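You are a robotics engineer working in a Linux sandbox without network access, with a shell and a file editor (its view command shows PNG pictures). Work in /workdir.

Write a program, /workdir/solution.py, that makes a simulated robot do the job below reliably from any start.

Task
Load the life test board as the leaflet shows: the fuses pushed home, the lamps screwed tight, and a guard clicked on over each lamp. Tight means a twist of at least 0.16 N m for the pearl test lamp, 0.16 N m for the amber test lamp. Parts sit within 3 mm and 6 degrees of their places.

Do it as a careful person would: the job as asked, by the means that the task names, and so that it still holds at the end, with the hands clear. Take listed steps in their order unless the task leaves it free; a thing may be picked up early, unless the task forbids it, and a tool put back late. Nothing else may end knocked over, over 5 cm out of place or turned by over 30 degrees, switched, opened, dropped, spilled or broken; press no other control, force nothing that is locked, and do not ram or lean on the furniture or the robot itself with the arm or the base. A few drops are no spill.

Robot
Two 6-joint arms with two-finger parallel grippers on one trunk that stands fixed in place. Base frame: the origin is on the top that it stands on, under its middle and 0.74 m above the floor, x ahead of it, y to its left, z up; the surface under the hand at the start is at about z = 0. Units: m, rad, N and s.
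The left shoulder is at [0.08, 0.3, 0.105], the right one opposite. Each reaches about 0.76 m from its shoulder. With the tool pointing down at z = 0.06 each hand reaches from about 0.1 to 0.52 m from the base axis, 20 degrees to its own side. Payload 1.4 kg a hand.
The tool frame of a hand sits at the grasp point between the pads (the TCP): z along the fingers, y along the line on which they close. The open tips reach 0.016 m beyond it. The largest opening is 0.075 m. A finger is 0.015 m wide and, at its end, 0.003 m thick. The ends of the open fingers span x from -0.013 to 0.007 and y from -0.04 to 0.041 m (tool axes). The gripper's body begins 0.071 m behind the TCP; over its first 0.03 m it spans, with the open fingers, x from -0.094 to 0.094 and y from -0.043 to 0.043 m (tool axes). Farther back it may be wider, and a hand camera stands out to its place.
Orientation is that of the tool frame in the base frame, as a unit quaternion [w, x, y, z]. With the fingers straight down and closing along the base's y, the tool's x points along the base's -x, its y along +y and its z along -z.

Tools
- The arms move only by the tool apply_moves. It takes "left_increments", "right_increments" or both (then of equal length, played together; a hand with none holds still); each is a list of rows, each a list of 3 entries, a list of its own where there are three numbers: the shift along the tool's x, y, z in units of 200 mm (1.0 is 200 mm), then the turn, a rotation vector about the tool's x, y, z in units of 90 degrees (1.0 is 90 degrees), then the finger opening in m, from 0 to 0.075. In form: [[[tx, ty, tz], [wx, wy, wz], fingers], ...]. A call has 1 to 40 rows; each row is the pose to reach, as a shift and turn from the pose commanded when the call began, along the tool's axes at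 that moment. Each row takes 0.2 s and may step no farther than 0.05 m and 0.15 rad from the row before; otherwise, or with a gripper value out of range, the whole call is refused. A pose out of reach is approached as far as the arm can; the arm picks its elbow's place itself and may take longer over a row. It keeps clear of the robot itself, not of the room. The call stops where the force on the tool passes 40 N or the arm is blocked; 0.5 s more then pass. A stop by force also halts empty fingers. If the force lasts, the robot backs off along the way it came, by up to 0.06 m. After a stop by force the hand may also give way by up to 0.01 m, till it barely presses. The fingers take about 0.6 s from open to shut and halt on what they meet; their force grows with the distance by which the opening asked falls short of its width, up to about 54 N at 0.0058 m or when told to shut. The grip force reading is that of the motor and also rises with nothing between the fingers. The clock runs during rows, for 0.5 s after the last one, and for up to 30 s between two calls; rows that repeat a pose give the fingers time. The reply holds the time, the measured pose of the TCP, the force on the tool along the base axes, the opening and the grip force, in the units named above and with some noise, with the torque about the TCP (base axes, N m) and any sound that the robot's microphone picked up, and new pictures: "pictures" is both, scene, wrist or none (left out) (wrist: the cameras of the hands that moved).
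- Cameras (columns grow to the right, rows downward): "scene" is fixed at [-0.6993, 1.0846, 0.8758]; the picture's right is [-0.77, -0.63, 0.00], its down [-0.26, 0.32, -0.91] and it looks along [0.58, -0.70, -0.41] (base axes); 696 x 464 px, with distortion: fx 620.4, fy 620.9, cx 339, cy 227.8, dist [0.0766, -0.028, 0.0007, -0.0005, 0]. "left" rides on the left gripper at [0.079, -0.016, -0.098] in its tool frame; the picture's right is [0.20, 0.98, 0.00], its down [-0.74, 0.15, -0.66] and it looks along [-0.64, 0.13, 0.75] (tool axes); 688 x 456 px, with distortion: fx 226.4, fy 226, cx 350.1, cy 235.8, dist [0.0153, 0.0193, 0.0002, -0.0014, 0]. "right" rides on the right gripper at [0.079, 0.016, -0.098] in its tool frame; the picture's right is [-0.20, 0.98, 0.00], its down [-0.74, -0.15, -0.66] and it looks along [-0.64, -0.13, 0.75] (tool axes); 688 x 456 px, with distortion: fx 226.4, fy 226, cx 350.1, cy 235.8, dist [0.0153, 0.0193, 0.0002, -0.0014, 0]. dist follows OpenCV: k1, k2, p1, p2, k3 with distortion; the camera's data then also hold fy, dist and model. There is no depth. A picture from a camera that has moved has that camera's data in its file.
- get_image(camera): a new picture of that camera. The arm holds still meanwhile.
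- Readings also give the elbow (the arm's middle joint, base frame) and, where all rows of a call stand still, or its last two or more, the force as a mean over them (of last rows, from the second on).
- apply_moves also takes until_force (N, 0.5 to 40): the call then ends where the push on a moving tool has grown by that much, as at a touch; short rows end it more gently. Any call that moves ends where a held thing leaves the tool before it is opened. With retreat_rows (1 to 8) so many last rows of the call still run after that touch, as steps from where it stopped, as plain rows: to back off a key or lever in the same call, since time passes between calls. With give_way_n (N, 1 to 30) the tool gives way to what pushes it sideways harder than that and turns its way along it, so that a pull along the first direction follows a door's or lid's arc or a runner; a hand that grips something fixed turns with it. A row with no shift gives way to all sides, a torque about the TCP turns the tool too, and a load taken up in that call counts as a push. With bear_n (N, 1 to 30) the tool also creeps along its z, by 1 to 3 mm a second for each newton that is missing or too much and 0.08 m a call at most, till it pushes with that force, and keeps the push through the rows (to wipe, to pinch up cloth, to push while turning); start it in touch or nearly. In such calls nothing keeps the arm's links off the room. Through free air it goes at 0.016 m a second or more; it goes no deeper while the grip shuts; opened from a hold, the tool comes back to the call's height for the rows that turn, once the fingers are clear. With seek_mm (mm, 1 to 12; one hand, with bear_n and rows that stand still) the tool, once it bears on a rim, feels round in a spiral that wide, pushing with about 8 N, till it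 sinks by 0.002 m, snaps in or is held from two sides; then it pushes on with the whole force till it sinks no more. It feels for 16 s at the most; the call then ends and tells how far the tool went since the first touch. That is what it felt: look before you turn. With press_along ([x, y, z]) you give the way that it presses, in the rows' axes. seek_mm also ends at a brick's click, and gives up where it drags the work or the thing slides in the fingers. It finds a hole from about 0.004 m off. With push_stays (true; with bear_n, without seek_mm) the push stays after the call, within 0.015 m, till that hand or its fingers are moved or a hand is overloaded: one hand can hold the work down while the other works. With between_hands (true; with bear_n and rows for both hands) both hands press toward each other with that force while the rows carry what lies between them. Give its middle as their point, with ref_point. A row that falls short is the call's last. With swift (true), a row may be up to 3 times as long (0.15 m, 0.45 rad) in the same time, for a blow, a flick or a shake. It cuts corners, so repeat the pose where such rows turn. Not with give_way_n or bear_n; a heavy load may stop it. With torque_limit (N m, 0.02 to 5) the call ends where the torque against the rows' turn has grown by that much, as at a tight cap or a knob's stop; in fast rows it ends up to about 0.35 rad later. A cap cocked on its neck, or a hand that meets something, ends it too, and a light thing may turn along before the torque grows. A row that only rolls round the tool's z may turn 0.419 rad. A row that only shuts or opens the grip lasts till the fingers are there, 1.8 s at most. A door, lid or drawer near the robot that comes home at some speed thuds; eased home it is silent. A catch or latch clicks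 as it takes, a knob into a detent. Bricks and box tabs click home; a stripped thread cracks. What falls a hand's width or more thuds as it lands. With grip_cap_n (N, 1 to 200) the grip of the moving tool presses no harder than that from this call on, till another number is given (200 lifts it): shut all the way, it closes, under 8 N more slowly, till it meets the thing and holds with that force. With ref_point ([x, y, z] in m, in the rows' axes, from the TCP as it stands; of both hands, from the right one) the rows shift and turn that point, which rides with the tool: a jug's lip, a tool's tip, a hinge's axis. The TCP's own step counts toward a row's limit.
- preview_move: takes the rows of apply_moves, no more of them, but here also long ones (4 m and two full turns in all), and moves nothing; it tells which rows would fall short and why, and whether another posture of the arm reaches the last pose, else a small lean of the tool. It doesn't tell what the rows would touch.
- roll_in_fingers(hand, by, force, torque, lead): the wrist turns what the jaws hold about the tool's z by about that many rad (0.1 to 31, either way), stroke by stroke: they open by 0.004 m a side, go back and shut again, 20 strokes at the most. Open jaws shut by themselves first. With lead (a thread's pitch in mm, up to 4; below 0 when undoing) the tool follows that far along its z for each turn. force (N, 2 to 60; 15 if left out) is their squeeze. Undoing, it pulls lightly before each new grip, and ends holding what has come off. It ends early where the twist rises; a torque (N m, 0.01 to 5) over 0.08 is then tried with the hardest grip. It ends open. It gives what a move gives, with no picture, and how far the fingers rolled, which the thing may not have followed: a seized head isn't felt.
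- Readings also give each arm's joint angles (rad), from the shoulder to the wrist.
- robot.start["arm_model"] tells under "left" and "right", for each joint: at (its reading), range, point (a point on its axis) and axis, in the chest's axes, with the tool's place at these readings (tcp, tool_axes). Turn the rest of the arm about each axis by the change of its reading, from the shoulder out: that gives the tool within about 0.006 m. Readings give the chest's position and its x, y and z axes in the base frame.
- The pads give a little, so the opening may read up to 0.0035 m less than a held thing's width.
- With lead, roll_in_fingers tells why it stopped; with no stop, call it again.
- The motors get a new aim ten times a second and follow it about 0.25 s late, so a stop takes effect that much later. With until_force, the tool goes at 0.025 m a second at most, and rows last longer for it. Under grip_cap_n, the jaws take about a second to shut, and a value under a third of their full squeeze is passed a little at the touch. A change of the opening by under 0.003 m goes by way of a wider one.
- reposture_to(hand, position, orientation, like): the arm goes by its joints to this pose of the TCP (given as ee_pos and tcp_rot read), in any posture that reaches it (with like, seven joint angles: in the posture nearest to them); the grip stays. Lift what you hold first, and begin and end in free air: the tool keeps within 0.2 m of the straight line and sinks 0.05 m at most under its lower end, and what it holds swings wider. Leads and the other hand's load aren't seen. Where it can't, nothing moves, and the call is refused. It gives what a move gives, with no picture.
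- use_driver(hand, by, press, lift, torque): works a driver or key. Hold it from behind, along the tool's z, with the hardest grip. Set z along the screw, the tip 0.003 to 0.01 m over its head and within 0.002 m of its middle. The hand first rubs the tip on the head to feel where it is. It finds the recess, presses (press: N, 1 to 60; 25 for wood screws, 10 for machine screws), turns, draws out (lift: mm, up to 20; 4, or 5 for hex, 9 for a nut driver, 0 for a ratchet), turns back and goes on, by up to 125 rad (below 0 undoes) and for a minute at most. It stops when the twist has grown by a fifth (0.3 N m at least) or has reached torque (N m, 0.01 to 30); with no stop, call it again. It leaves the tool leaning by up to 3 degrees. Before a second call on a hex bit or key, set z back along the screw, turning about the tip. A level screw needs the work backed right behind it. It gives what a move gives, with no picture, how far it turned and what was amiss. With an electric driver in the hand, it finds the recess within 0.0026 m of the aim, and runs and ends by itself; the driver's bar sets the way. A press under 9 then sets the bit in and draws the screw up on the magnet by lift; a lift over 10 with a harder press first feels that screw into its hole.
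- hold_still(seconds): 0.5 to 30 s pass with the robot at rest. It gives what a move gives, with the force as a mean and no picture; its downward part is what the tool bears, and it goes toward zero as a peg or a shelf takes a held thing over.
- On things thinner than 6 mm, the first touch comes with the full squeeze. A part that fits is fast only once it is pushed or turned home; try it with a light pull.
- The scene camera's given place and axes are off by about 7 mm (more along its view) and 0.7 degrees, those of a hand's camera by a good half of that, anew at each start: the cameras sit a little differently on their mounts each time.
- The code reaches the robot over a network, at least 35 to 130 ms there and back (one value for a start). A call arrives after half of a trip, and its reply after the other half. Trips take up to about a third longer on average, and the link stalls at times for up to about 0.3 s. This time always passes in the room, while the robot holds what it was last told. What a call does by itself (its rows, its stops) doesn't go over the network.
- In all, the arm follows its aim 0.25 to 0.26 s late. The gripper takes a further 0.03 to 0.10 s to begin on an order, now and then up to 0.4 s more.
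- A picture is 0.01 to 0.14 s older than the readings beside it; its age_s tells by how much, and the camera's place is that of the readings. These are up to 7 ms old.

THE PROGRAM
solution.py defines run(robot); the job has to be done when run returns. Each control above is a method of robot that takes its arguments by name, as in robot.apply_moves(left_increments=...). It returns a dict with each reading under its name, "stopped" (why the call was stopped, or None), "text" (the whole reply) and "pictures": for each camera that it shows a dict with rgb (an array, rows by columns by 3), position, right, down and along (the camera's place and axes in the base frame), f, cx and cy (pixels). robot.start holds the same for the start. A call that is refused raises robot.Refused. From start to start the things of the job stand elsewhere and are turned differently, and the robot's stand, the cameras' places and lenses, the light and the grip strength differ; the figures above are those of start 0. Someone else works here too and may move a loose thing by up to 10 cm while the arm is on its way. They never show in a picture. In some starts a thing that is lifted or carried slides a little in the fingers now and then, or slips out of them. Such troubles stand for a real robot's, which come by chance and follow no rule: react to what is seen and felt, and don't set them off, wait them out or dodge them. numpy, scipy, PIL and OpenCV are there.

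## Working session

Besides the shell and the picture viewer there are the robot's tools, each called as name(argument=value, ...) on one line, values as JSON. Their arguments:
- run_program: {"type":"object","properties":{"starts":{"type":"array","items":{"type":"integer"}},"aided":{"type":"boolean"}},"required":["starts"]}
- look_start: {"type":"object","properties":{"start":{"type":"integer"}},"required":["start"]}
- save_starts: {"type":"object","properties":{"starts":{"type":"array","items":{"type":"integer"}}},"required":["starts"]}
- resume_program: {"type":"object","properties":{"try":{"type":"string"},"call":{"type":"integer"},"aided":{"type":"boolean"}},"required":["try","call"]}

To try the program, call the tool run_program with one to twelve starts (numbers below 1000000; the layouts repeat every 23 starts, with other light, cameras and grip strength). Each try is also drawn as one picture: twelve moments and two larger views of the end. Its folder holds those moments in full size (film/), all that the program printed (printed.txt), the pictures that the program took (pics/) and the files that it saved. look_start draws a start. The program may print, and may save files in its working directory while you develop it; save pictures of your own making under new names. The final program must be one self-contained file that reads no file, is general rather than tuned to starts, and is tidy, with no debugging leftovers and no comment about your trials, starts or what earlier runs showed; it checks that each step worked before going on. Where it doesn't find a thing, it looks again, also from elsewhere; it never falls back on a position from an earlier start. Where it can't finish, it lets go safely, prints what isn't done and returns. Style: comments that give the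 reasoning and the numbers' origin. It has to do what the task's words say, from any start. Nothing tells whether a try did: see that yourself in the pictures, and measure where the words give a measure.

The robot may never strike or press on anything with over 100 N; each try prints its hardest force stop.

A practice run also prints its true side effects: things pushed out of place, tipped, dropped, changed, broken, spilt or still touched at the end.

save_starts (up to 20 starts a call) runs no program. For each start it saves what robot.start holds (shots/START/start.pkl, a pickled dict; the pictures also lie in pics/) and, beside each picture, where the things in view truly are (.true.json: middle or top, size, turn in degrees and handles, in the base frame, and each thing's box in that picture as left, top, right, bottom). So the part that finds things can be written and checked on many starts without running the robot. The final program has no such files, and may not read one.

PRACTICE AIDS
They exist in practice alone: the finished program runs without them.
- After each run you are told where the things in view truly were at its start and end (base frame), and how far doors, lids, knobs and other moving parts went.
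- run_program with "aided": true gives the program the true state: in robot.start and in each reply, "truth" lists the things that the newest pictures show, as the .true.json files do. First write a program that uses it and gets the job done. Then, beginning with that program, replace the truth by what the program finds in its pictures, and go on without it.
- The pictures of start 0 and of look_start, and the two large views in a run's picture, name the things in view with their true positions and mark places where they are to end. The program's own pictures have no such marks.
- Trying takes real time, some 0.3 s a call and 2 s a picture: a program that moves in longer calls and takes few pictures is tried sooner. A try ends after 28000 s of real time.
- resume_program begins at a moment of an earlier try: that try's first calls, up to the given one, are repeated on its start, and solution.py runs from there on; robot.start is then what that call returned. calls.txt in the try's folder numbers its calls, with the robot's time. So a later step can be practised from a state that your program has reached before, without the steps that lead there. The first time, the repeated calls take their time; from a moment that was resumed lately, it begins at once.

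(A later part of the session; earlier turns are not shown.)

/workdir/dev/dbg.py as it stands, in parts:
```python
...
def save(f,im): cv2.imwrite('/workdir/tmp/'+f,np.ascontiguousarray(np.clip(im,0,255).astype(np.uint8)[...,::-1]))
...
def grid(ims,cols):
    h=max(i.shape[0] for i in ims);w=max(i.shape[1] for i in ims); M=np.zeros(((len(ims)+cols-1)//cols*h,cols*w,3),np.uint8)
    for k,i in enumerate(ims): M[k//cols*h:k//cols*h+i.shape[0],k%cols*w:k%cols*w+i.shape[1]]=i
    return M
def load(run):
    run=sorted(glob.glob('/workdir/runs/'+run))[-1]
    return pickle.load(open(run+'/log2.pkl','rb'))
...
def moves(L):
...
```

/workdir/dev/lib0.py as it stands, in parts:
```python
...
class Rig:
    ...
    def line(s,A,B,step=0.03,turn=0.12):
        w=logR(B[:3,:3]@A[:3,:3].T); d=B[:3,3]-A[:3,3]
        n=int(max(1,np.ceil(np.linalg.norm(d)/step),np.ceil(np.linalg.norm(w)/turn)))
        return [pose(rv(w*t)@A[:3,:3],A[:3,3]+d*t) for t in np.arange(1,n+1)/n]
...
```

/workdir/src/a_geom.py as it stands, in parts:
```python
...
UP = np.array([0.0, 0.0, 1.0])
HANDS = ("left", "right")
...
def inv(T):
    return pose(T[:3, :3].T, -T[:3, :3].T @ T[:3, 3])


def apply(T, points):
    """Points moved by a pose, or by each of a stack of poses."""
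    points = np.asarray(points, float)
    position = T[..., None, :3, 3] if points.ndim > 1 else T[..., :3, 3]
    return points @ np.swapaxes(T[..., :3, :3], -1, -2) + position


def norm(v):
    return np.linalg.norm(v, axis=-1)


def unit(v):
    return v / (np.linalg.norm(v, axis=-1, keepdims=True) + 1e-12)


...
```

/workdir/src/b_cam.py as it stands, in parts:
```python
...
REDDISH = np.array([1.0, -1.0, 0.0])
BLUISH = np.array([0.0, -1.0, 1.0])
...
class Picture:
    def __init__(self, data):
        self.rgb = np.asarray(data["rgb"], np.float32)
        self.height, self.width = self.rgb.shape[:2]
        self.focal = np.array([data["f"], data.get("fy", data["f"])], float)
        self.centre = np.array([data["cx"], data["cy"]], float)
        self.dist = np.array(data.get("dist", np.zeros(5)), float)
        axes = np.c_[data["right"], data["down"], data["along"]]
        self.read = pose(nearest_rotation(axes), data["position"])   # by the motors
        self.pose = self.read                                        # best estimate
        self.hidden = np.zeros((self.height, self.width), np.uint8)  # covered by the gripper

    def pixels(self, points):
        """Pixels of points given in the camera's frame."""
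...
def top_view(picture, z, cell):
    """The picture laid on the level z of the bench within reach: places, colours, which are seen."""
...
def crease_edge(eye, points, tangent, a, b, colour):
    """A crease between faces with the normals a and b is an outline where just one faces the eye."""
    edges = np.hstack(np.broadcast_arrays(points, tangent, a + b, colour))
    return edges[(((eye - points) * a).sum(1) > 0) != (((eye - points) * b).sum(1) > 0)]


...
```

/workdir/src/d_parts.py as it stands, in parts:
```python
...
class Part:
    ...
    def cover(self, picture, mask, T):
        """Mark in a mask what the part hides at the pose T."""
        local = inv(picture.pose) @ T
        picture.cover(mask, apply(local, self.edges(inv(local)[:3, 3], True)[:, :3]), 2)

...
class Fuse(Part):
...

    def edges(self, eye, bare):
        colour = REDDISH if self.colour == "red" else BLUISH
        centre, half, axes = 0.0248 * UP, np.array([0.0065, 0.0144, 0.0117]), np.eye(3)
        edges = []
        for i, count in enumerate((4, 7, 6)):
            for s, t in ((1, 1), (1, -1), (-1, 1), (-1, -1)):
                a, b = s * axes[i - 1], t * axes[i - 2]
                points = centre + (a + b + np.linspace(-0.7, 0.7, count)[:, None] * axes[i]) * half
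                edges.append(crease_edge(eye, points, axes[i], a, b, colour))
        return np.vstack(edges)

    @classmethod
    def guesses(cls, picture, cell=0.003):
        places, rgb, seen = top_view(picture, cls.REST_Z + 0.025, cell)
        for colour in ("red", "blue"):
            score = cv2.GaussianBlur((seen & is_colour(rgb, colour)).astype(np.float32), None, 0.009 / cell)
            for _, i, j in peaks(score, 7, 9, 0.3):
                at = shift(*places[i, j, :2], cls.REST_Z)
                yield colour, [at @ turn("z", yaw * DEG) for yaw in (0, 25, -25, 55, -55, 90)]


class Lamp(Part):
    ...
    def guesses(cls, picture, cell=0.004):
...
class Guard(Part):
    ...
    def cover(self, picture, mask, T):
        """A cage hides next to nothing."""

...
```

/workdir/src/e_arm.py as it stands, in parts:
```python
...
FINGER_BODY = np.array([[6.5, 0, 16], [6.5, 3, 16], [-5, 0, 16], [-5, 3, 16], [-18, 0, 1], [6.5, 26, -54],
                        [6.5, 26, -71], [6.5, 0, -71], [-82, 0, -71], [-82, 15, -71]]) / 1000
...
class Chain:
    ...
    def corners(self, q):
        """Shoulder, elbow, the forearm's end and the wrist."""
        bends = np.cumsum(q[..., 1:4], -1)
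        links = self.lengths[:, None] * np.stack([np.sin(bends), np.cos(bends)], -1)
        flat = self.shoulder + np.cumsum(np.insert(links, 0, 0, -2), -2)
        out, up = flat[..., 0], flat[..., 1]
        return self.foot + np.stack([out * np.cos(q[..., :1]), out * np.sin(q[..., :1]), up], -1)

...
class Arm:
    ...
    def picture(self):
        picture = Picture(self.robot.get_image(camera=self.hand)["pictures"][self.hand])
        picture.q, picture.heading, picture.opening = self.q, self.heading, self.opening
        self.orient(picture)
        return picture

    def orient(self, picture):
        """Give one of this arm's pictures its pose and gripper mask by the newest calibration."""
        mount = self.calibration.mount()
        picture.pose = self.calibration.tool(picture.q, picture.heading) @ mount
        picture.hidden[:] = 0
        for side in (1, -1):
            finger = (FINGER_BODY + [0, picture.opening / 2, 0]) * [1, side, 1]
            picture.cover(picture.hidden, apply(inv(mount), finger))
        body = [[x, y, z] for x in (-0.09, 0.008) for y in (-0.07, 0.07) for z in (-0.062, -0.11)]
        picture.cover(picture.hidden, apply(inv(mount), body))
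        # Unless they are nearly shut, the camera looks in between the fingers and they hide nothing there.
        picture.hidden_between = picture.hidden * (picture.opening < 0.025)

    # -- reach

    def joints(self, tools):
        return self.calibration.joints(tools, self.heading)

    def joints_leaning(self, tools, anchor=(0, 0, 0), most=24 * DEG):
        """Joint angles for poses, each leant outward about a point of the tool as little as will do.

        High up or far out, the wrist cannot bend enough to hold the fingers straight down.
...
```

```bash
cd /workdir; cat src/i_run.py; cat dev/dbg.py dev/show.py
```

```text
# ---------------------------------------------------------------- the job

TRIES = 6            # for each part
HEADROOM = 0.012     # a part arrives this much higher than it needs, in case it slid in the fingers
TWIST = 0.2          # N m


class Job:
    def __init__(self, robot):
        self.bench = Bench(robot)

    # -- single steps

    def travel(self, arm, goal, opening=None):
        """Go to a posture by a clear way, with the other arm parked."""
        self.bench.park(self.bench.arms[arm is self.bench.arms[0]])
        balls = gripper_balls(max(arm.opening, opening or 0))
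        if arm.held:
            balls = np.vstack([balls, [np.r_[apply(arm.hold, z * UP), radius] for z, radius in arm.held.BALLS]])
        route = self.bench.space(arm).route(arm.q, goal, balls)
        if route is None:
            raise Mishap(f"the {arm.hand} hand has no clear way")
        arm.follow(route, pace=0.03 if arm.held else 0.04, pause=1, fingers=opening)

    def approach(self, arm, part, grasp):
        """Bring the open fingers round a part, looking from just above it and again from there."""
        bench, planned = self.bench, part.pose
        self.travel(arm, bench.space(arm).way_out(planned @ grasp)[-1], part.opening(grasp))
        picture = bench.look(arm)
        for kind in KINDS:
            if bench.loose(kind):
                bench.take_stock([picture], kind)
        if part not in bench.parts or not bench.locate(part, picture) or norm(part.pose[:2, 3] - planned[:2, 3]) > 0.015:
            raise Mishap(f"the {part} is not where it was")
        arm.follow(bench.space(arm).way_out(part.pose @ grasp)[::-1], pace=0.015)
        before = part.pose
        if not bench.locate(part, bench.look(arm)) or norm(part.pose[:2, 3] - before[:2, 3]) > 0.008:
            raise Mishap(f"the {part} is not between the fingers")
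        arm.settle(part.pose @ grasp, tolerance=0.001, tries=3)

    def shut_on(self, arm, part, grasp):
        arm.grip(0, grip_cap_n=part.SQUEEZE)
        note("   gripped", arm.opening, arm.force, arm.torque * 100)  #D
        # The pads give by up to 3.5 mm.
        if not -0.005 < arm.opening - part.width(grasp) < 0.002:
            raise Mishap(f"the fingers did not close on the {part}")

    def pick(self, arm, part, grasp):
        self.approach(arm, part, grasp)
        self.shut_on(arm, part, grasp)
        x, _, z = apply(inv(arm.tool), part.grip_point) - apply(inv(grasp), part.GRIP_Z * UP)
        arm.held, arm.hold = part, shift(x, 0, z) @ inv(grasp)
        part.station, part.waiting = None, False
        arm.move(shift(0, 0, part.rise) @ arm.tool, pace=0.007)
        note("   lifted", x * 1e3, z * 1e3, arm.opening, arm.force)  #D

    def check_hold(self, arm):
        """Make sure that the part is still in the hand, and measure how it lies there."""
        part = arm.held
        if arm.opening < part.width(inv(arm.hold)) / 2:
            self.bench.look(arm)  #D
            arm.held = None
            self.bench.parts.remove(part)
            raise Mishap(f"the {part} slipped out of the fingers")
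        if not self.bench.measure_hold(arm, self.bench.look(arm)):
            raise Mishap(f"the {part} does not show in the hand")

    def best_turn(self, arm, spot):
        """The held part's pose at the spot, turned as suits the arm best."""
        part, grasp = arm.held, inv(arm.hold)
        targets = spot.pose @ turn("z", part.YAWS if part.ROUND else np.zeros(1))
        costs = self.bench.space(arm).access(targets @ grasp, part.opening(grasp), spot.rise)
        if np.isinf(costs.min()):
            raise Mishap(f"the {part} lies too awkwardly in the hand")
        return targets[costs.argmin()]

    def place(self, arm, spot):
        """Line the held part up over the spot, lower it in, push it home and let go."""
        part = arm.held
        target = self.best_turn(arm, spot)
        above = shift(0, 0, spot.rise) @ target
        self.travel(arm, arm.joints_leaning(shift(0, 0, HEADROOM) @ above @ inv(arm.hold), arm.hold[:3, 3]))
        self.check_hold(arm)
        arm.move(above @ inv(arm.hold), pace=0.006)
        self.check_hold(arm)
        arm.settle(above @ inv(arm.hold), arm.hold[:3, 3])
        clicks = arm.clicks
        arm.move(target @ inv(arm.hold), pace=0.004 if spot.rise < 0.05 else 0.008, free=False)
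        miss = difference(arm.tool @ arm.hold, target)
        note("   lowered", miss[:3] * 1e3, miss[3:] / DEG, arm.force)  #D
        if miss[2] > part.CATCH:
            self.bench.look(arm)  #D
            arm.move(above @ inv(arm.hold))
            raise Mishap(f"the {part} did not go in")
        if part.PUSH and spot.station is not None:
            arm.press(part.PUSH, arm.hold[:3, 3])
            miss = difference(arm.tool @ arm.hold, target)
            note("   pressed", miss[:3] * 1e3, miss[3:] / DEG, arm.force, arm.clicks - clicks)  #D
        arm.grip(None)
        arm.grip(part.opening(inv(arm.hold)))
        arm.held = None
        part.pose, part.rise, part.station = spot.pose, spot.rise, spot.station
        self.withdraw(arm)
        if not self.bench.locate(part, self.bench.look(arm), 0.004):
            raise Mishap(f"the {part} does not show where it was set")
        part.done = spot.station is not None and arm.clicks > clicks

    def withdraw(self, arm):
        arm.follow(self.bench.space(arm).way_out(arm.tool)[1:], pace=0.015)

    def tighten(self, lamp):
        """Screw a lamp in, stroke by stroke, till the wrist feels the twist."""
        arm, yaws = plan_strokes(self.bench, lamp)
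        grasps = lamp.grasp(yaws, 0)
        self.approach(arm, lamp, grasps[0])
        for _ in range(8):
            self.shut_on(arm, lamp, grasps[0])
            begin = arm.q[5]
            stroke = shift(0, 0, -lamp.LEAD * (yaws[0] - yaws)) @ lamp.pose @ grasps
            reply = arm.follow(arm.joints(stroke[1:]), free=False, torque_limit=TWIST)
            turned = (yaws[0] - yaw_of(inv(lamp.pose) @ arm.tool) + 0.5) % (2 * np.pi) - 0.5
            lamp.pose = shift(0, 0, -lamp.LEAD * turned) @ lamp.pose
            note("   stroke", round(turned, 2), reply[arm.hand + "_torque"], reply[arm.hand + "_ft_force"], lamp.pose[2, 3])  #D
            if reply["stopped"]:
                for k in range(12):  #D
                    r = arm.send([arm.chain.solve(arm.chain.forward(arm.aim) @ turn("z", 0.012))] * 3)  #D
                    note("   twist", k, round(yaw_of(arm.tool) / DEG, 1), arm.torque * 100, arm.force)  #D
                    if abs(arm.torque[2]) > 0.35: break  #D
                arm.grip(None)
            arm.grip(lamp.opening(None))
            if reply["stopped"]:
                lamp.done = True
                break
            arm.follow(arm.joints(lamp.pose @ grasps[::-1]))
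            arm.settle(lamp.pose @ grasps[0], tolerance=0.0015, tries=2)
        self.withdraw(arm)
        self.bench.locate(lamp, self.bench.look(arm), 0.004)

    # -- the whole of it

    def load(self, kind, station):
        bench = self.bench
        while not bench.is_done(kind, station):
            arm = next((arm for arm in bench.arms if arm.held), None)
            part = bench.part_at(kind, station)
            if arm:
                self.place(arm, self.spot)
            elif part and kind is Lamp:
                self.tighten(part)
            elif part:
                part.done = True
                raise Mishap(f"the {part} did not click")
            else:
                parts = [part for part in bench.parts if part.colour == kind.COLOURS[station] and not part.done]
                if not parts:
                    raise Mishap("none found")
                arm, part, grasp, self.spot = plan_transfer(bench, kind, station, parts)
                part.mishaps += 1
                self.pick(arm, part, grasp)
                part.mishaps, part.waiting = 0, self.spot.station != station

    def recover(self):
        for arm in self.bench.arms:
            if not arm.held and arm.tool[2, 3] < 0.16:
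                if arm.fingers == 0:
                    arm.grip(min(arm.opening + 0.015, WIDE_OPEN))
                self.withdraw(arm)

    def work(self):
        bench = self.bench
        for arm in bench.arms:
            arm.relax()
        bench.survey()
        for kind in KINDS:
            for station in sorted(range(len(STATION_Y)), key=lambda n: -norm(bench.seat(kind, n)[:3, 3] - bench.homes[kind])):
                if kind is Guard and not bench.is_done(Lamp, station):
                    continue
                for _ in range(TRIES):
                    try:
                        self.load(kind, station)
                        break
                    except Mishap as mishap:
                        note("MISHAP", mishap)  #D
                        self.recover()
                else:
                    print("gave up", kind.name, station + 1)
                    if any(arm.held for arm in bench.arms):
                        return


def run(robot):
    Job(robot).work()
import glob,pickle,time,sys,json,os
for _f in sorted(glob.glob('/workdir/src/[a-y]_*.py')): exec(compile(open(_f).read(),_f,'exec'))
np.set_printoptions(precision=4,suppress=True,linewidth=220)
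def save(f,im): cv2.imwrite('/workdir/tmp/'+f,np.ascontiguousarray(np.clip(im,0,255).astype(np.uint8)[...,::-1]))
def views(run,h):
    L=pickle.load(open('/workdir/runs/'+run+'/log.pkl','rb')); out=[]; last={}
    for n,(name,kw,r,cmd) in enumerate(L):
        last={**last,**r}
        if h in (r.get('pictures') or {}):
            c=Picture(r['pictures'][h]); c.r=last; c.n=n; c.q=np.array(last[h+'_joint angles'])[[0,1,3,4,5,6]]; c.cmd=cmd[h]; c.opening=last[h+'_grip_width']
            c.tool=pose(Rotation.from_quat(last[h+'_tcp_rot'],scalar_first=True).as_matrix(),last[h+'_ee_pos']); out.append(c)
    return out
def big(p,S=2): return cv2.resize(p.rgb,None,fx=S,fy=S,interpolation=cv2.INTER_CUBIC).clip(0,255).astype(np.uint8)
def dots(im,px,S=2,col=(255,0,255),r=16):
    for p in px:
        if np.abs(p).max()<3000: cv2.circle(im,tuple(np.round(((p+.5)*S-.5)*16).astype(int).tolist()),r,col,-1,cv2.LINE_AA,4)
    return im
def drawfit(p,f,S=2,im=None):
    if im is None: im=big(p,S)
    px=p.pixels(apply(f.pose,f.edges[:,:3]))
    dots(im,px[f.matched],S,(255,0,255)); dots(im,px[f.visible&~f.matched],S,(255,255,0)); return im
def grid(ims,cols):
    h=max(i.shape[0] for i in ims);w=max(i.shape[1] for i in ims); M=np.zeros(((len(ims)+cols-1)//cols*h,cols*w,3),np.uint8)
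    for k,i in enumerate(ims): M[k//cols*h:k//cols*h+i.shape[0],k%cols*w:k%cols*w+i.shape[1]]=i
    return M
def load(run):
    run=sorted(glob.glob('/workdir/runs/'+run))[-1]
    return pickle.load(open(run+'/log2.pkl','rb'))
def pic(L,n,cam=None):
    ps=L[n][2]['pictures']; p=ps[cam] if cam else list(ps.values())[0]
    return Picture({**p,'rgb':cv2.imdecode(p['rgb'],1)})
def note(*a): print(*a)
def keep(*a): pass
def truth(*a): return ''
def looks(N): return {n:o for n,name,o in N if name=='look'}
def restore(L,N,n):
    """picture n with pose and mask as the run had them"""
    o=looks(N)[n]; p=pic(L,n); p.pose=o['pose']; p.opening=o['opening']; mount=inv(o['tool'])@o['pose']
    class C: pass
    a=C(); a.calibration=C(); a.calibration.mount=lambda:mount; a.calibration.tool=lambda *k:o['tool']; p.q=p.heading=0; Arm.orient(a,p); return p,o
KIND={k.name:k for k in KINDS}
def T_of(r,h): return pose(Rotation.from_quat(r[h+'_tcp_rot'],scalar_first=True).as_matrix(),r[h+'_ee_pos'])
def moves(L):
    ch={h:Chain(L[0][2],h) for h in HANDS}; aim={}; q={h:ch[h].solve(T_of(L[0][2],h)) for h in HANDS}; out=[]
    for n,(name,kw,r) in enumerate(L):
        if name=='reposture_to':
            h=kw['hand']; aim[h]=pose(Rotation.from_quat(kw['orientation'],scalar_first=True).as_matrix(),kw['position']); q[h]=ch[h].solve(T_of(r,h))
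        elif name=='apply_moves':
            h='left' if 'left_increments' in kw else 'right'; rows=kw[h+'_increments']; a0=ch[h].solve(aim[h])
            aim[h]=aim[h]@pose(rot(np.array(rows[-1][1])*np.pi/2),np.array(rows[-1][0])*.2); q1=ch[h].solve(T_of(r,h))
            out.append(dict(n=n,h=h,rows=len(rows),a0=a0,a1=ch[h].solve(aim[h]),q0=q[h],q1=q1,F=np.array(r[h+'_ft_force']),stopped=r['stopped'],fingers=rows[-1][2],chain=ch[h])); q[h]=q1
    return out
# show.py run n[,n...] [crop scale]: pictures of a run, whole or cropped round the fingertips
exec(open('/workdir/dev/dbg.py').read())
ims=[]; args=sys.argv[1:]; S=float(args.pop(0)); cols=int(args.pop(0))
for a in args:
    run,ns=a.split(':'); L,N=load(run)
    for n in ns.split(','):
        n=int(n)
        while not L[n][2].get('pictures'): n-=1
        p=pic(L,n); im=big(p,S)
        if S>1: cy,cx=int(215*S),int(345*S); im=np.ascontiguousarray(im[max(cy-190,0):cy+190,cx-220:cx+220])
        cv2.putText(im,'%s:%d'%(run[-2:],n),(3,14),0,.5,(255,255,0)); ims.append(im)
save('m.png',grid(ims,cols))
```

```bash
cd /workdir; ls runs | tail -20; ls runs/013_start0 | head; sed -n 1,400p runs/013_start0/trace.txt | grep -v "board\|fingers" | cut -c1-220 | sed -n 15,75p
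```

```text
011_start0
011_start13
011_start15
011_start18
011_start2
011_start20
011_start22
011_start3
011_start6
011_start7
011_start8
011_start9
012_start0
012_start1
012_start4
012_start7
013_start0
013_start1
013_start4
013_start7
calls.txt
film
film.png
log2.pkl
pics
printed.txt
solution.py
trace.txt
[26 43s]    NEW guard [412.6  86.3] 0.68
[26 43s] PLAN 5 right blue fuse [179.1 -58.1] yaw 0 tilt 0 to 4 [ 256.2 -363.8] cost 5.3
[28 56s]    locate blue fuse 34 1.0 [-0.3  0.   0.6] [ 0.2 -0.1  0.8] TRUE [0.184, -0.056, 0.023] err [-1.4  0.9  1.9] tilt 0/0.2 yaw 4/4.1
[30 60s]    locate blue fuse 34 1.0 [-0.1  0.  -1.1] [ 0.  -0.2 -0.6] TRUE [0.184, -0.056, 0.023] err [-1.5  0.9  0.8] tilt 0/0.2 yaw 4/3.5
[30 60s]       settle [-0.7 -0.5  2.4] [-0.   0.1  0.5] [  2.3  13.3  16.3 -15.5   2.7  -5.2]
[31 61s]       settle [-0.8 -0.6  0.5] [-0.2  0.2  0.5] [  0.3  14.    6.9 -10.9  -0.6  -3.8]
[32 62s]       settle [-0.4 -0.3  0.5] [-0.1  0.2  0.5] [  1.2   8.6   3.6 -11.3   1.   -3. ]
[33 64s]    gripped 0.0293 [-0.1 -0.2  0.2] [ 0. -3. -1.]
[34 66s]    lifted -0.45620792373579805 0.5917737720317097 0.0293 [-0.8  0.3 -2.1]
[36 71s]    hold blue fuse 14 1.0 [-0.5 -0.   0.2] [-0.1 -1.5  0.1] TRUE [0.266, -0.358, 0.068] err [-0.7 -0.8  0.5] tilt 0/1.7 yaw 0/-0.3
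[38 72s]    hold blue fuse 14 1.0 [-0.  0.  0.] [-0.1 -0.1  0.1] TRUE [0.264, -0.359, 0.057] err [-0.8 -0.5  0.8] tilt 1/0.3 yaw 0/0.0
[38 72s]       settle [-0.7  0.5  0.8] [ 0.2 -0.2  0. ] [ -5.5  15.5  10.4 -10.4  10.8 -10.2]
[39 74s]       settle [-0.1  0.3  0.4] [ 0.1 -0.3  0.1] [ -3.5  13.6   4.8  -8.5   7.1 -14.9]
[40 76s]    lowered [-0.1  0.   5.9] [-0.2 -0.1  0.1] [0.7 0.2 6.4]
[41 78s]    <apply_moves> {'heard': 'snap'}
[41 78s]    pressed [-0.3  0.1  0.3] [-0.2  0.1  0.1] [0.5 0.2 8.4] 1
[45 83s]    locate blue fuse 34 1.0 [-1.   0.2  2.5] [-0.1 -0.  -0.2] TRUE [0.264, -0.36, 0.042] err [-1.   0.1  2.5] tilt 1/0.1 yaw 0/-0.2
[45 83s] PLAN 4 right red fuse [ 181.4 -106.3] yaw 90 tilt 0 to 3 [ 257.1 -283.8] cost 4.4
[47 87s]    locate red fuse 34 1.0 [-0.  -0.1  0.1] [-0.  -0.1 -0. ] TRUE [0.187, -0.103, 0.023] err [-0.2 -0.4  0.3] tilt 0/0.1 yaw 4/3.4
[49 90s]    locate red fuse 25 0.74 [ 0.1  0.3 -0.5] [-0.  -0.1 -0.6] TRUE [0.187, -0.103, 0.023] err [-0.1 -0.2 -0.2] tilt 0/0.1 yaw 4/2.9
[49 90s]       settle [-1.9 -1.  -0.6] [-0.2  0.2  0.2] [-3.3 12.4  9.2 -9.7  6.8  0.4]
[50 92s]       settle [-1.2 -0.6 -1. ] [-0.1  0.1  1.1] [ -3.2   7.2   3.1  -9.9   3.8 -17.2]
[51 93s]       settle [-0.4 -0.6 -0.8] [-0.   0.2  1.7] [  0.4 -14.7   1.1  -6.9   4.5 -12.3]
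[52 95s]    gripped 0.0132 [0.1 0.  0. ] [1. 4. 0.]
[53 96s]    lifted -0.6982324136672481 -0.8209197210099877 0.0132 [-0.7  0.3 -2. ]
[55 100s]    hold red fuse 9 1.0 [-0.1  0.2  0.3] [-0.1 -0.1  0.1] TRUE [0.264, -0.279, 0.07] err [-0.2  0.1 -0.9] tilt 0/0.4 yaw 0/0.1
[57 102s]    hold red fuse 9 1.0 [-0.1 -0.   0.3] [ 0.1 -0.1 -0. ] TRUE [0.264, -0.281, 0.058] err [ 0.3  0.7 -1.7] tilt 1/0.4 yaw 0/0.1
[57 102s]       settle [ 0.4 -0.2 -0.7] [ 0.2 -0.3  0.1] [-4.2 -1.8  8.9 -5.8 11.  -6.1]
[58 104s]    lowered [-0.1  0.3  4.8] [ 0.3 -0.2  0.2] [0.2 0.9 5.4]
[59 107s]    <apply_moves> {'heard': 'snap'}
[59 107s]    pressed [-0.2  0.  -1.3] [ 0.1 -0.   0.1] [-1.3  1.3  4.9] 1
[63 112s]    locate red fuse 34 1.0 [-0.  -0.3 -0. ] [-0.  -0.1 -0.3] TRUE [0.264, -0.28, 0.042] err [-0.  -0.3 -0. ] tilt 0/0.1 yaw 0/-0.3
[63 112s] PLAN 3 right red fuse [ 190.1 -249.9] yaw 90 tilt 0 to 2 [ 258.1 -203.8] cost 4.4
[65 114s]    locate red fuse 34 1.0 [ 0.  0. -0.] [-0.  -0.1  0. ] TRUE [0.197, -0.247, 0.023] err [-0.3 -0.2 -0. ] tilt 0/0.1 yaw 4/3.4
[67 117s]    locate red fuse 26 0.76 [-0.1  0.2 -0.4] [-0.  -0.1 -0.6] TRUE [0.197, -0.247, 0.023] err [-0.5  0.  -0.4] tilt 0/0.1 yaw 4/2.8
[67 117s]       settle [-1.8 -0.8  0.1] [-0.2  0.5  0.5] [  5.1   7.7  13.5 -13.4  10.   -2.5]
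[68 119s]       settle [-1.3 -0.4 -0. ] [-0.2  0.4  0.5] [  1.8   3.7   7.7 -13.2   4.6 -16. ]
[69 120s]       settle [-0.5  0.1 -0.3] [-0.1  0.3  0.7] [  1.1  -0.    4.8 -10.2   3.3 -11.7]
[70 121s]    gripped 0.0135 [-0.2  0.1 -0.4] [ 0. -1. -1.]
[71 123s]    lifted -0.15779295782086983 -0.26415513663674217 0.0132 [-0.4 -0.3 -1.7]
[73 126s]    hold red fuse 9 1.0 [-0.2  0.   0.3] [ 0.  -0.1  0. ] TRUE [0.262, -0.201, 0.069] err [ 0.4  0.8 -0.8] tilt 0/0.2 yaw 1/0.3
[75 128s]    hold red fuse 9 1.0 [-0.2  0.   0.2] [ 0.  -0.1 -0. ] TRUE [0.264, -0.201, 0.057] err [-0.3  0.3 -0.9] tilt 0/0.1 yaw 0/-0.3
[75 128s]       settle [-0.3 -0.7 -0.9] [ 0.1  0.1 -0.3] [-3.3 12.2 11.2 -9.3 10.9 10.3]
[76 129s]       settle [-0.3 -0.7 -0.5] [ 0.1  0.1 -0.2] [ -2.9 -16.2   7.2  -8.1   6.7   8.5]
[77 131s]       settle [-0.   0.  -0.6] [ 0.2 -0.1 -0.6] [-5.7 -8.6  2.8 -7.6  2.8  8.5]
[78 133s]    lowered [-0.   0.7  4.7] [ 0.2 -0.2 -0.1] [-1.4 -0.1  4.5]
[79 136s]    <apply_moves> {'heard': 'snap'}
[79 136s]    pressed [ 0.1  0.5 -1.2] [ 0.   0.1 -0. ] [-0.4  0.2  6.6] 1
[83 140s]    locate red fuse 34 1.0 [-0.3 -0.4  0.2] [-0.  -0.1  0. ] TRUE [0.264, -0.2, 0.042] err [-0.3 -0.4  0.2] tilt 1/0.1 yaw 0/0.0
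[83 140s] PLAN 1 right red fuse [ 184.8 -151.8] yaw 0 tilt 0 to 0 [259.9 -43.8] cost 4.7
[85 144s]    locate red fuse 34 1.0 [-0.3  0.   0.7] [-0.  -0.1  0. ] TRUE [0.19, -0.151, 0.023] err [-1.   0.6  2.1] tilt 0/0.1 yaw 4/3.5
[87 148s]    locate red fuse 32 1.0 [ 0.3 -0.2 -1.1] [-0.1 -0.2  0.4] TRUE [0.19, -0.151, 0.023] err [-0.6  0.4  1. ] tilt 0/0.2 yaw 4/3.9
[87 148s]       settle [-0.7  0.9  2. ] [-0.   0.2 -0.6] [  6.3   7.1  20.2 -15.5   9.8   9.6]
[88 149s]       settle [-1.1 -0.   0.3] [-0.4  0.6  0.6] [  2.4   8.7  12.  -14.    5.4 -14.8]
[89 151s]       settle [-0.7 -0.2  0.3] [-0.2  0.5  1.2] [  2.7   6.3   5.7 -11.2   5.2 -10.8]
[90 152s]    gripped 0.0293 [-0.1 -0.9  1. ] [-1.  3.  0.]
[91 154s]    lifted -0.7522048227949791 0.40906708801108016 0.0293 [ 0.   0.4 -1.9]
[93 157s]    slid? 11 0.79 8.2 | 13 0.93 12.0
[93 157s]    hold red fuse 13 0.93 [-0.2  0.   0.7] [-0.5 -4.6  0.3] TRUE [0.265, -0.04, 0.069] err [-0.4  0.3  0.8] tilt 1/4.8 yaw -1/-0.4
[95 159s]    hold red fuse 13 0.93 [ 0.1 -0.  -0.3] [-0.2  0.9  0.1] TRUE [0.265, -0.038, 0.058] err [-0.8 -0.4  0.2] tilt 4/0.7 yaw -1/0.0
[95 159s]       settle [0.  1.8 1.2] [0.5 0.5 0. ] [ -4.6  16.7 -16.3   9.7  -8.  -10.7]
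```

```bash
cd /workdir; grep -h "stroke\|twist\|<apply\|<repost" runs/013_start0/trace.txt | cut -c1-260 | sed -n 1,60p
```

```text
[41 78s]    <apply_moves> {'heard': 'snap'}
[59 107s]    <apply_moves> {'heard': 'snap'}
[79 136s]    <apply_moves> {'heard': 'snap'}
[102 172s]    <apply_moves> {'heard': 'snap'}
[121 202s]    <apply_moves> {'heard': 'snap'}
[149 256s]    stroke 4.17 [0.11, -0.39, 0.04] [1.4, -0.1, 0.4] 0.02989141522312151
[154 276s]    stroke 4.18 [0.0, 0.01, 0.07] [1.8, 1.2, 0.3] 0.02749725350349769
[159 297s]    stroke 4.17 [0.05, -0.07, 0.05] [0.2, 0.9, 0.4] 0.025105532085979793
[164 315s]    <apply_moves> {'stopped': 'stopped in row 25 (right hand): the torque grew by the amount asked; the commanded pose is now the measured one', 'stopped in row 25 (right hand)': 'the torque grew by the amount asked; the commanded pose is now the mea
[165 316s]    stroke 3.02 [0.17, -0.04, -0.29] [-1.6, -1.6, 0.5] 0.023375256110401314
[166 317s]    twist 0 -8.0 [ 2.  0. -3.] [-0.4  0.3  0. ]
[167 318s]    twist 1 -8.1 [ 7. -2.  5.] [0.2 0.3 0.2]
[168 320s]    twist 2 -8.4 [ 6.  1. 19.] [1.1 0.2 0.6]
[169 321s]    twist 3 -8.5 [ 7.  1. 31.] [2.4 0.7 1.6]
[170 322s]    twist 4 -8.6 [11.  1. 30.] [1.7 0.7 2.3]
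[171 323s]    twist 5 -9.3 [23. -1. 30.] [2.1 0.8 3. ]
[172 324s]    twist 6 -9.9 [21. -1. 27.] [2.3 0.3 2.6]
[173 326s]    twist 7 -10.4 [23. -6. 37.] [2.7 1.1 3.2]
[207 386s]    stroke 4.04 [-0.04, -0.19, 0.04] [1.1, 0.9, 1.0] 0.03017425921279195
[212 406s]    stroke 4.04 [0.1, -0.24, 0.08] [0.4, 0.5, -0.2] 0.027858927006750953
[217 427s]    stroke 4.03 [0.04, -0.3, 0.04] [0.6, 0.6, -0.2] 0.02554846300011474
[222 447s]    <apply_moves> {'stopped': 'stopped in row 30 (right hand): the torque grew by the amount asked; the commanded pose is now the measured one', 'stopped in row 30 (right hand)': 'the torque grew by the amount asked; the commanded pose is now the mea
[223 448s]    stroke 3.56 [-0.3, 0.37, -0.33] [-1.2, 0.5, -0.1] 0.02350704646298769
[224 449s]    twist 0 -54.1 [-17.  25.  20.] [0.9 0.9 0. ]
[225 450s]    twist 1 -54.3 [-10.  17.  32.] [1.8 0.5 1.6]
[226 452s]    twist 2 -54.6 [-1.  2. 33.] [ 1.4 -0.4  2.6]
[227 453s]    twist 3 -55.0 [  8. -12.  36.] [2.1 0.3 2. ]
[266 524s]    stroke 4.17 [0.09, -0.42, 0.05] [-0.3, -0.7, 0.4] 0.02947993561754541
[271 544s]    stroke 4.17 [0.08, -0.11, 0.07] [1.7, -0.8, 0.9] 0.02708883122923816
[276 564s]    stroke 4.17 [-0.05, -0.02, 0.08] [1.3, 0.3, 1.3] 0.024698466326595933
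[280 581s]    <apply_moves> {'stopped': 'stopped in row 26 (right hand): the torque grew by the amount asked; the commanded pose is now the measured one', 'stopped in row 26 (right hand)': 'the torque grew by the amount asked; the commanded pose is now the mea
[281 582s]    stroke 3.08 [-0.48, 0.33, -0.34] [0.0, 2.7, 0.0] 0.0229335150379643
[282 583s]    twist 0 -34.1 [-9.  8.  8.] [0.5 0.5 0.3]
[283 584s]    twist 1 -34.1 [-15.  10.  22.] [2.2 0.  0.7]
[284 585s]    twist 2 -34.2 [-10.   9.  25.] [ 1.7 -0.5  1.3]
[285 586s]    twist 3 -34.5 [ 6. -5. 33.] [1.1 0.3 1.9]
[286 588s]    twist 4 -34.7 [ 6. -1. 36.] [ 1.1 -1.5  0.9]
[317 643s]    stroke 4.3 [-0.09, -0.13, 0.07] [1.3, 0.6, 0.5] 0.02997699562761287
[321 662s]    stroke 4.3 [-0.08, -0.31, 0.09] [-0.3, -1.6, -0.5] 0.027513498674370255
[325 680s]    stroke 4.3 [-0.04, 0.01, 0.09] [2.1, -1.1, 1.3] 0.02504896062054223
[329 696s]    <apply_moves> {'stopped': 'stopped in row 22 (right hand): the torque grew by the amount asked; the commanded pose is now the measured one', 'stopped in row 22 (right hand)': 'the torque grew by the amount asked; the commanded pose is now the mea
[330 696s]    stroke 2.65 [-0.45, 0.32, -0.33] [0.2, 2.3, 0.9] 0.02353201821770115
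[331 698s]    twist 0 -24.3 [-10.   8.  25.] [0.9 0.  0.2]
[332 699s]    twist 1 -24.4 [-8.  8. 31.] [ 0.5 -0.6  0.5]
[333 700s]    twist 2 -24.6 [-1. -1. 32.] [-0.2 -0.7  0. ]
[334 701s]    twist 3 -25.0 [ 22. -10.  30.] [ 0.7 -1.5  1.8]
[335 702s]    twist 4 -25.7 [ 23. -15.  29.] [-0.7 -1.4  0.3]
[336 704s]    twist 5 -26.5 [ 26. -16.  32.] [-0.2 -1.2 -0.7]
[337 705s]    twist 6 -26.8 [ 24. -15.  34.] [ 0.6 -1.4  1.6]
[338 706s]    twist 7 -27.7 [ 25. -21.  31.] [ 0.  -1.1  0.1]
[339 707s]    twist 8 -28.4 [ 32. -20.  34.] [ 0.2 -2.1  1. ]
[340 709s]    twist 9 -29.1 [ 36. -20.  35.] [-0.7 -1.5  0.1]
[341 710s]    twist 10 -29.7 [ 27. -16.  33.] [ 1.  -1.6  1.5]
[342 711s]    twist 11 -30.6 [15. -7. 32.] [ 1.8 -0.8  2. ]
[370 759s]    stroke 4.18 [-0.09, -0.07, 0.09] [0.4, -1.9, 1.7] 0.02897446028568229
[375 782s]    stroke 4.18 [-0.07, 0.0, 0.06] [2.0, -1.8, 0.8] 0.026581683659390083
[380 804s]    stroke 4.18 [-0.08, -0.04, 0.05] [0.4, -1.7, 0.9] 0.024188898255121848
[385 823s]    <apply_moves> {'stopped': 'stopped in row 25 (right hand): the torque grew by the amount asked; the commanded pose is now the measured one', 'stopped in row 25 (right hand)': 'the torque grew by the amount asked; the commanded pose is now the mea
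[386 823s]    stroke 2.96 [-0.06, 0.21, -0.32] [0.0, 0.4, 0.6] 0.022491634522718747
[387 825s]    twist 0 -64.9 [-5. 11.  1.] [ 1.2  0.1 -0.2]
```

```bash
cd /workdir; cat > dev/t_lag.py <<'E'
exec(open('/workdir/dev/dbg.py').read())
import matplotlib
E
python3 -c "import matplotlib" 2>&1; cat > dev/t_lag.py <<'E'
exec(open('/workdir/dev/dbg.py').read())
ims=[]
for run in sys.argv[1:]:
    L,N=load(run); M=moves(L)
    h=max(HANDS,key=lambda h:sum(m['h']==h for m in M))
    for j in range(6):
        im=np.full((220,260,3),255,np.uint8)
        for v in (-30,-20,-10,0,10,20,30): cv2.line(im,(0,110-3*v),(260,110-3*v),(200,200,200) if v else (0,0,0))
        for m in M:
            if m['h']!=h or m['stopped']: continue
            dq=(m['q1']-m['q0'])[j]; r=(m['a1']-m['q1'])[j]*1e3
            reach=norm((m['chain'].corners(m['q1'])[3]-m['chain'].foot)[:2])
            if abs(dq)<0.0015: continue
            col=((255,0,0) if dq>0 else (0,0,255)) if abs(dq)>0.015 else ((255,160,0) if dq>0 else (0,200,200))
            cv2.circle(im,(int(reach*500),int(110-3*r)),1,col,-1)
        cv2.putText(im,'%s %s j%d'%(run[-2:],h,j),(3,12),0,.4,(0,0,0)); ims.append(im)
save('m.png',grid(ims,6))
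E
OMP_NUM_THREADS=1 python3 dev/t_lag.py 013_start0 013_start1 013_start4 013_start7
```

```text
Traceback (most recent call last):
  File "<string>", line 1, in <module>
    import matplotlib
ModuleNotFoundError: No module named 'matplotlib'
```

View /workdir/tmp/m.png

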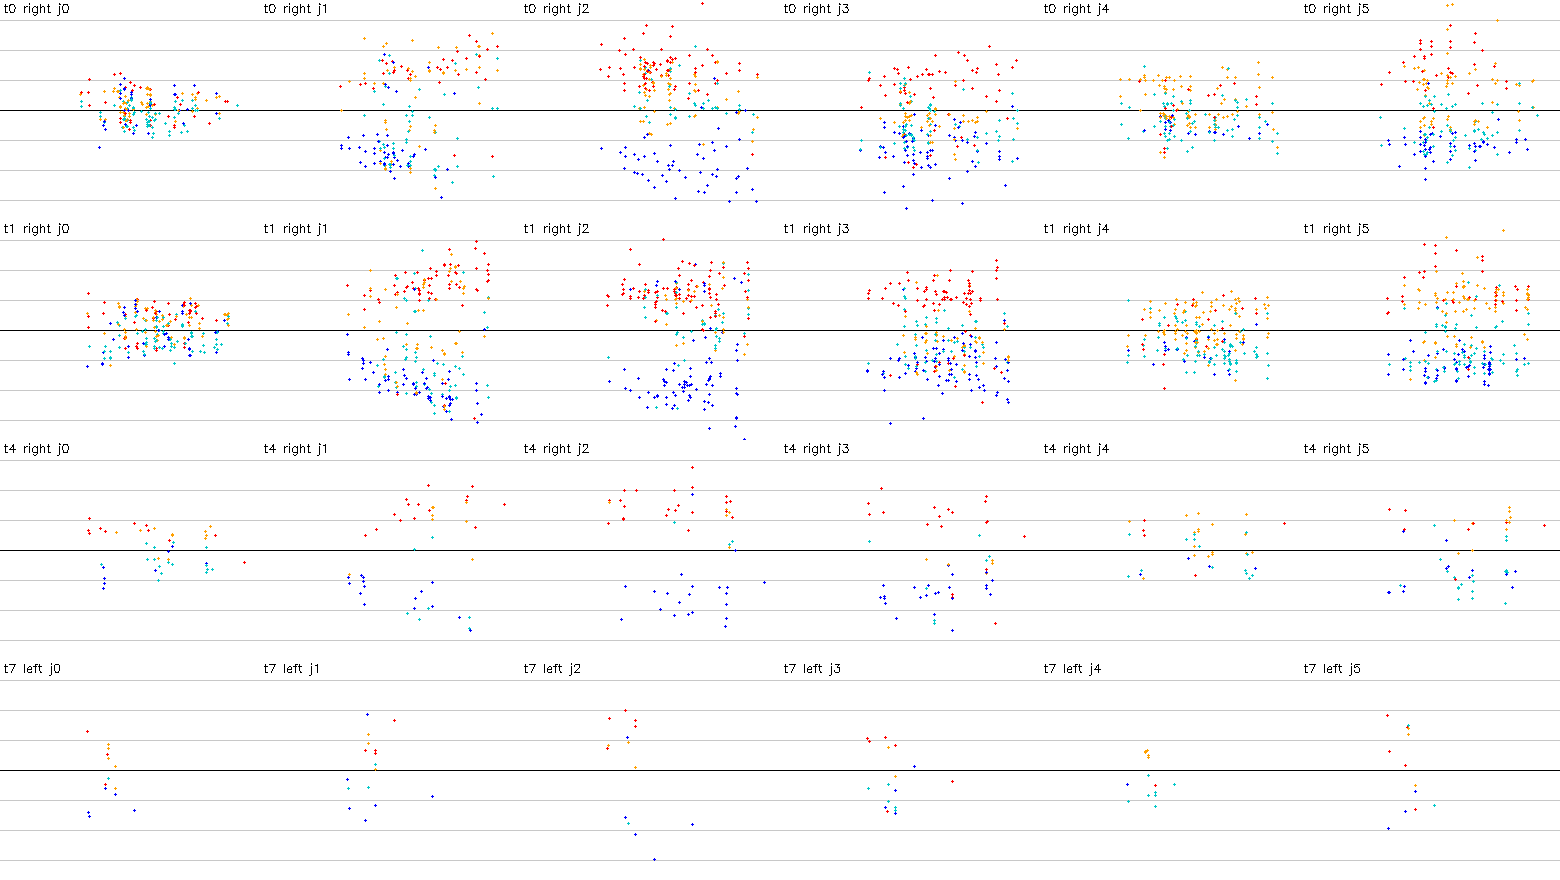

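```bash
cd /workdir; grep -n "slid?" -A1 runs/013_start[0147]/trace.txt | grep fuse | cut -c1-200 | head; OMP_NUM_THREADS=1 python3 dev/show.py 4 3 013_start0:38,57,93 013_start7:38 013_start1:38 013_start4:38
```

```text
runs/013_start0/trace.txt-109-[93 157s]    hold red fuse 13 0.93 [-0.2  0.   0.7] [-0.5 -4.6  0.3] TRUE [0.265, -0.04, 0.069] err [-0.4  0.3  0.8] tilt 1/4.8 yaw -1/-0.4
runs/013_start0/trace.txt-135-[116 193s]    hold blue fuse 11 0.79 [-0.5 -0.   0.1] [-0.1 -1.3  0.1] TRUE [0.265, -0.12, 0.069] err [-0.3 -0.7  1. ] tilt 0/1.5 yaw 0/0.1
runs/013_start1/trace.txt-86-[72 126s]    hold red fuse 13 0.93 [-0.3  0.   0.7] [-0.4 -5.1  0.2] TRUE [0.264, -0.182, 0.067] err [ 0.4  0.2 -0.5] tilt 0/4.7 yaw 0/-0.5
runs/013_start1/trace.txt-131-[113 190s]    hold red fuse 13 0.93 [-0.4 -0.   0.5] [ 0.2 -4.6 -0. ] TRUE [0.265, -0.101, 0.069] err [ 0.6 -0.3 -1.1] tilt 0/4.5 yaw 0/-0.3
runs/013_start4/trace.txt-130-[119 219s]    hold red fuse 10 1.0 [-1.6 -0.1  2.3] [ 0.3 -0.2 -0.3] TRUE [0.265, 0.02, 0.069] err [ 0.1  1.9 -3.2] tilt 0/0.6 yaw -1/0.2
```

View /workdir/tmp/m.png

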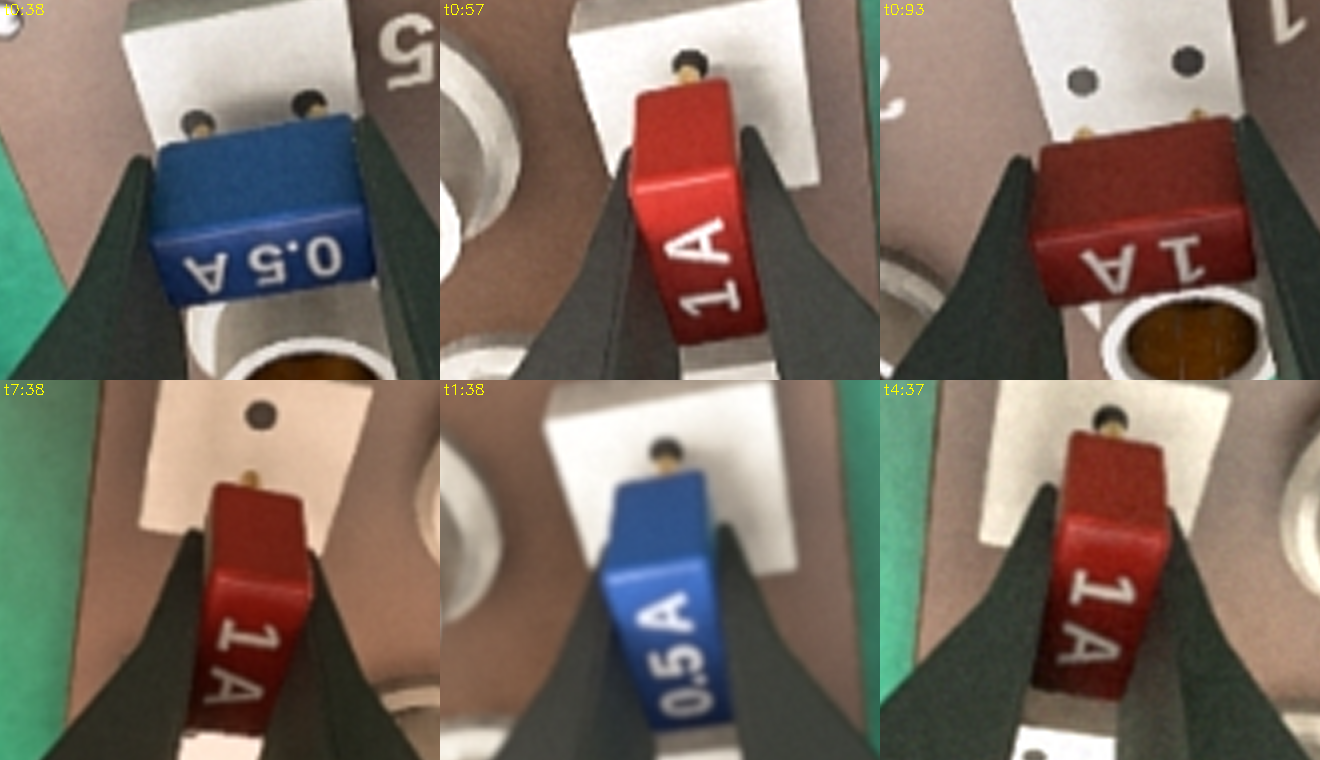

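```bash
cd /workdir; cat dev/t_close.py; OMP_NUM_THREADS=1 python3 dev/t_close.py '013_*' 2>&1 | tail -12
python3 - <<'E'
import re
p='src/d_parts.py'; s=open(p).read()
a=s.index("    def edges(self, eye, bare):\n        colour = REDDISH"); b=s.index("    @classmethod\n    def guesses(cls, picture, cell=0.003):\n        places, rgb, seen = top_view(picture, cls.REST_Z + 0.025")
s=s[:a]+'''    def edges(self, eye, bare):
        """The body is a box of 14 x 30 x 24 mm with rounded edges."""
        colour, rounding = REDDISH if self.colour == "red" else BLUISH, 0.0015
        centre, half, axes = 0.0248 * UP, np.array([0.007, 0.015, 0.012]) - rounding, np.eye(3)
        edges = []
        for i, count in enumerate((4, 7, 6)):
            for s, t in ((1, 1), (1, -1), (-1, 1), (-1, -1)):
                a, b = s * axes[i - 1], t * axes[i - 2]
                points = centre + (a + b + np.linspace(-0.8, 0.8, count)[:, None] * axes[i]) * half
                edges.append(crease_edge(eye, points, axes[i], a, b, colour))
        edges = np.vstack(edges)
        normal = unit(np.cross(edges[:, 3:6], eye - edges[:, :3]))
        edges[:, 6:9] = normal * np.sign((normal * edges[:, 6:9]).sum(1))[:, None]
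        edges[:, :3] += rounding * edges[:, 6:9]
        return edges

'''+s[b:]
open(p,'w').write(s)
p='src/e_arm.py'; s=open(p).read()
a=s.index("        picture.hidden[:] = 0\n"); b=s.index("    # -- reach")
s=s[:a]+'''        near, far = ((FINGER_BODY + [0, picture.opening / 2, 0]) * [1, side, 1] for side in (-self.side, self.side))
        body = [[x, y, z] for x in (-0.09, 0.008) for y in (-0.07, 0.07) for z in (-0.062, -0.11)]
        picture.hidden[:] = picture.hidden_between[:] = 0
        for points in (near, far, body):
            picture.cover(picture.hidden, apply(inv(mount), points))
        # The camera sits 16 mm to one side, so only nearly shut fingers hide some of what is between them.
        if picture.opening < 0.025:
            picture.cover(picture.hidden_between, apply(inv(mount), near), 2)

'''+s[b:]
open(p,'w').write(s)
p='src/b_cam.py'; s=open(p).read()
s=s.replace('''np.uint8)  # covered by the gripper
''','''np.uint8)  # covered by the gripper
        self.hidden_between = self.hidden.copy()                     # the same for a thing between the fingers
''')
open(p,'w').write(s)
E
OMP_NUM_THREADS=1 python3 dev/t_close.py '013_*' 2>&1 | tail -12
```

```text
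exec(open('/workdir/dev/dbg.py').read())
np.set_printoptions(precision=1)
from collections import defaultdict
S=defaultdict(list); last=[]
def note(*a): last.append(a)
HALF={'fuse':.018,'lamp':.044,'guard':.057}
class C: pass
for run in sorted(r.split('/')[-1] for a in sys.argv[1:] for r in glob.glob('/workdir/runs/'+a)):
    L,N=load(run)
    for n,o in looks(N).items():
        p,o=restore(L,N,n); W=shift(.3,round(o['board'][1,3]*20)/20,0)@inv(o['board']); b=Bench.__new__(Bench); b.board=o['board']; b.parts=[]
        for nm,col,T,st in o['parts']: q=KIND[nm](col,T); q.station=st; b.parts.append(q)
        a=C(); a.calibration=C(); a.calibration.mount=lambda:inv(o['tool'])@o['pose']; a.held=None; b.arms=[a]
        if o['held']:
            part=a.held=KIND[o['held'][0]](o['held'][1],None); a.hold=o['held'][2]; ok=b.measure_hold(a,p); T=o['tool']@a.hold; tag='held'
        else:
            tip=apply(o['tool'],[0,0,.03]); part=min(b.parts,key=lambda q:norm(q.grip_point-tip)); d=norm(part.grip_point-o['tool'][:3,3])
            if d>.08: continue
            ok=b.locate(part,p); T=part.pose; tag=('grasp' if d<.03 else 'hover')+('' if part.station is None else '+b')
        c=apply(W@T,HALF[part.name]*UP); tr=[t for t in L[n][2]['truth'] if t['name'].endswith(part.name)]
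        if not tr: continue
        t=min(tr,key=lambda t:norm(c-t['centre'])); e=(c-t['centre'])*1e3; cnt,sh=last[-1][2:4]
        if not ok or norm(e)>3.5: print(run,n,tag,part,ok,cnt,sh,e,t['tilt'],round(tilt_of(W@T)/DEG,1))
        if ok: S[str(part) if part.name=='lamp' else part.name,tag].append(np.r_[e,tilt_of(W@T)/DEG-t['tilt'],cnt,sh*100])
for k in sorted(S): v=np.array(S[k]); print(*k,len(v),'mean',v.mean(0),'sd',v.std(0)[:4],'min',v.min(0)[4:])
fuse held 42 mean [-0.1  0.2 -0.7 -0.4 17.4 97.4] sd [0.4 0.7 1.2 1.4] min [ 7. 88.]
fuse hover 16 mean [-0.2  0.   0.7  0.  32.8 96.3] sd [0.7 0.6 0.5 0. ] min [22. 65.]
fuse hover+b 15 mean [-0.   0.   0.3 -0.5 32.7 96.2] sd [0.3 0.2 0.7 0.5] min [27. 79.]
guard grasp 23 mean [-0.2  0.6  0.5  0.  64.2 74.8] sd [1.2 0.9 1.2 0. ] min [59. 69.]
guard held 10 mean [ 0.3  0.3  0.3 -0.2 64.8 88.9] sd [0.5 0.3 0.5 0.5] min [61. 82.]
guard hover 22 mean [ 0.1  0.8 -0.3  0.  62.5 72.9] sd [1.3 1.1 1.1 0. ] min [51. 59.]
guard hover+b 5 mean [ 0.4  0.2 -0.   0.  58.4 68. ] sd [0.2 0.4 0.2 0. ] min [52. 60.]
pearl lamp grasp 17 mean [ 0.4 -0.9  0.9  0.  35.9 91.7] sd [0.5 1.1 1.1 0. ] min [26. 68.]
pearl lamp grasp+b 6 mean [ 0.3 -0.2  0.9  0.  35.5 80.3] sd [0.1 0.  0.3 0. ] min [33. 73.]
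pearl lamp held 12 mean [-0.  -0.1 -0.1 -0.  54.1 80.4] sd [0.5 0.3 0.4 0.6] min [51. 76.]
pearl lamp hover 17 mean [ 0.8 -0.8  0.6  0.  39.2 90.6] sd [0.6 1.  0.7 0. ] min [34. 85.]
pearl lamp hover+b 16 mean [-0.1 -0.   1.   0.  35.6 84.4] sd [0.3 0.3 0.2 0. ] min [29. 72.]
Traceback (most recent call last):
  File "/workdir/dev/t_close.py", line 11, in <module>
    p,o=restore(L,N,n); W=shift(.3,round(o['board'][1,3]*20)/20,0)@inv(o['board']); b=Bench.__new__(Bench); b.board=o['board']; b.parts=[]
        ~~~~~~~^^^^^^^
  File "<string>", line 40, in restore
  File "/workdir/src/e_arm.py", line 244, in orient
    near, far = ((FINGER_BODY + [0, picture.opening / 2, 0]) * [1, side, 1] for side in (-self.side, self.side))
                                                                                          ^^^^^^^^^
AttributeError: 'C' object has no attribute 'side'
```

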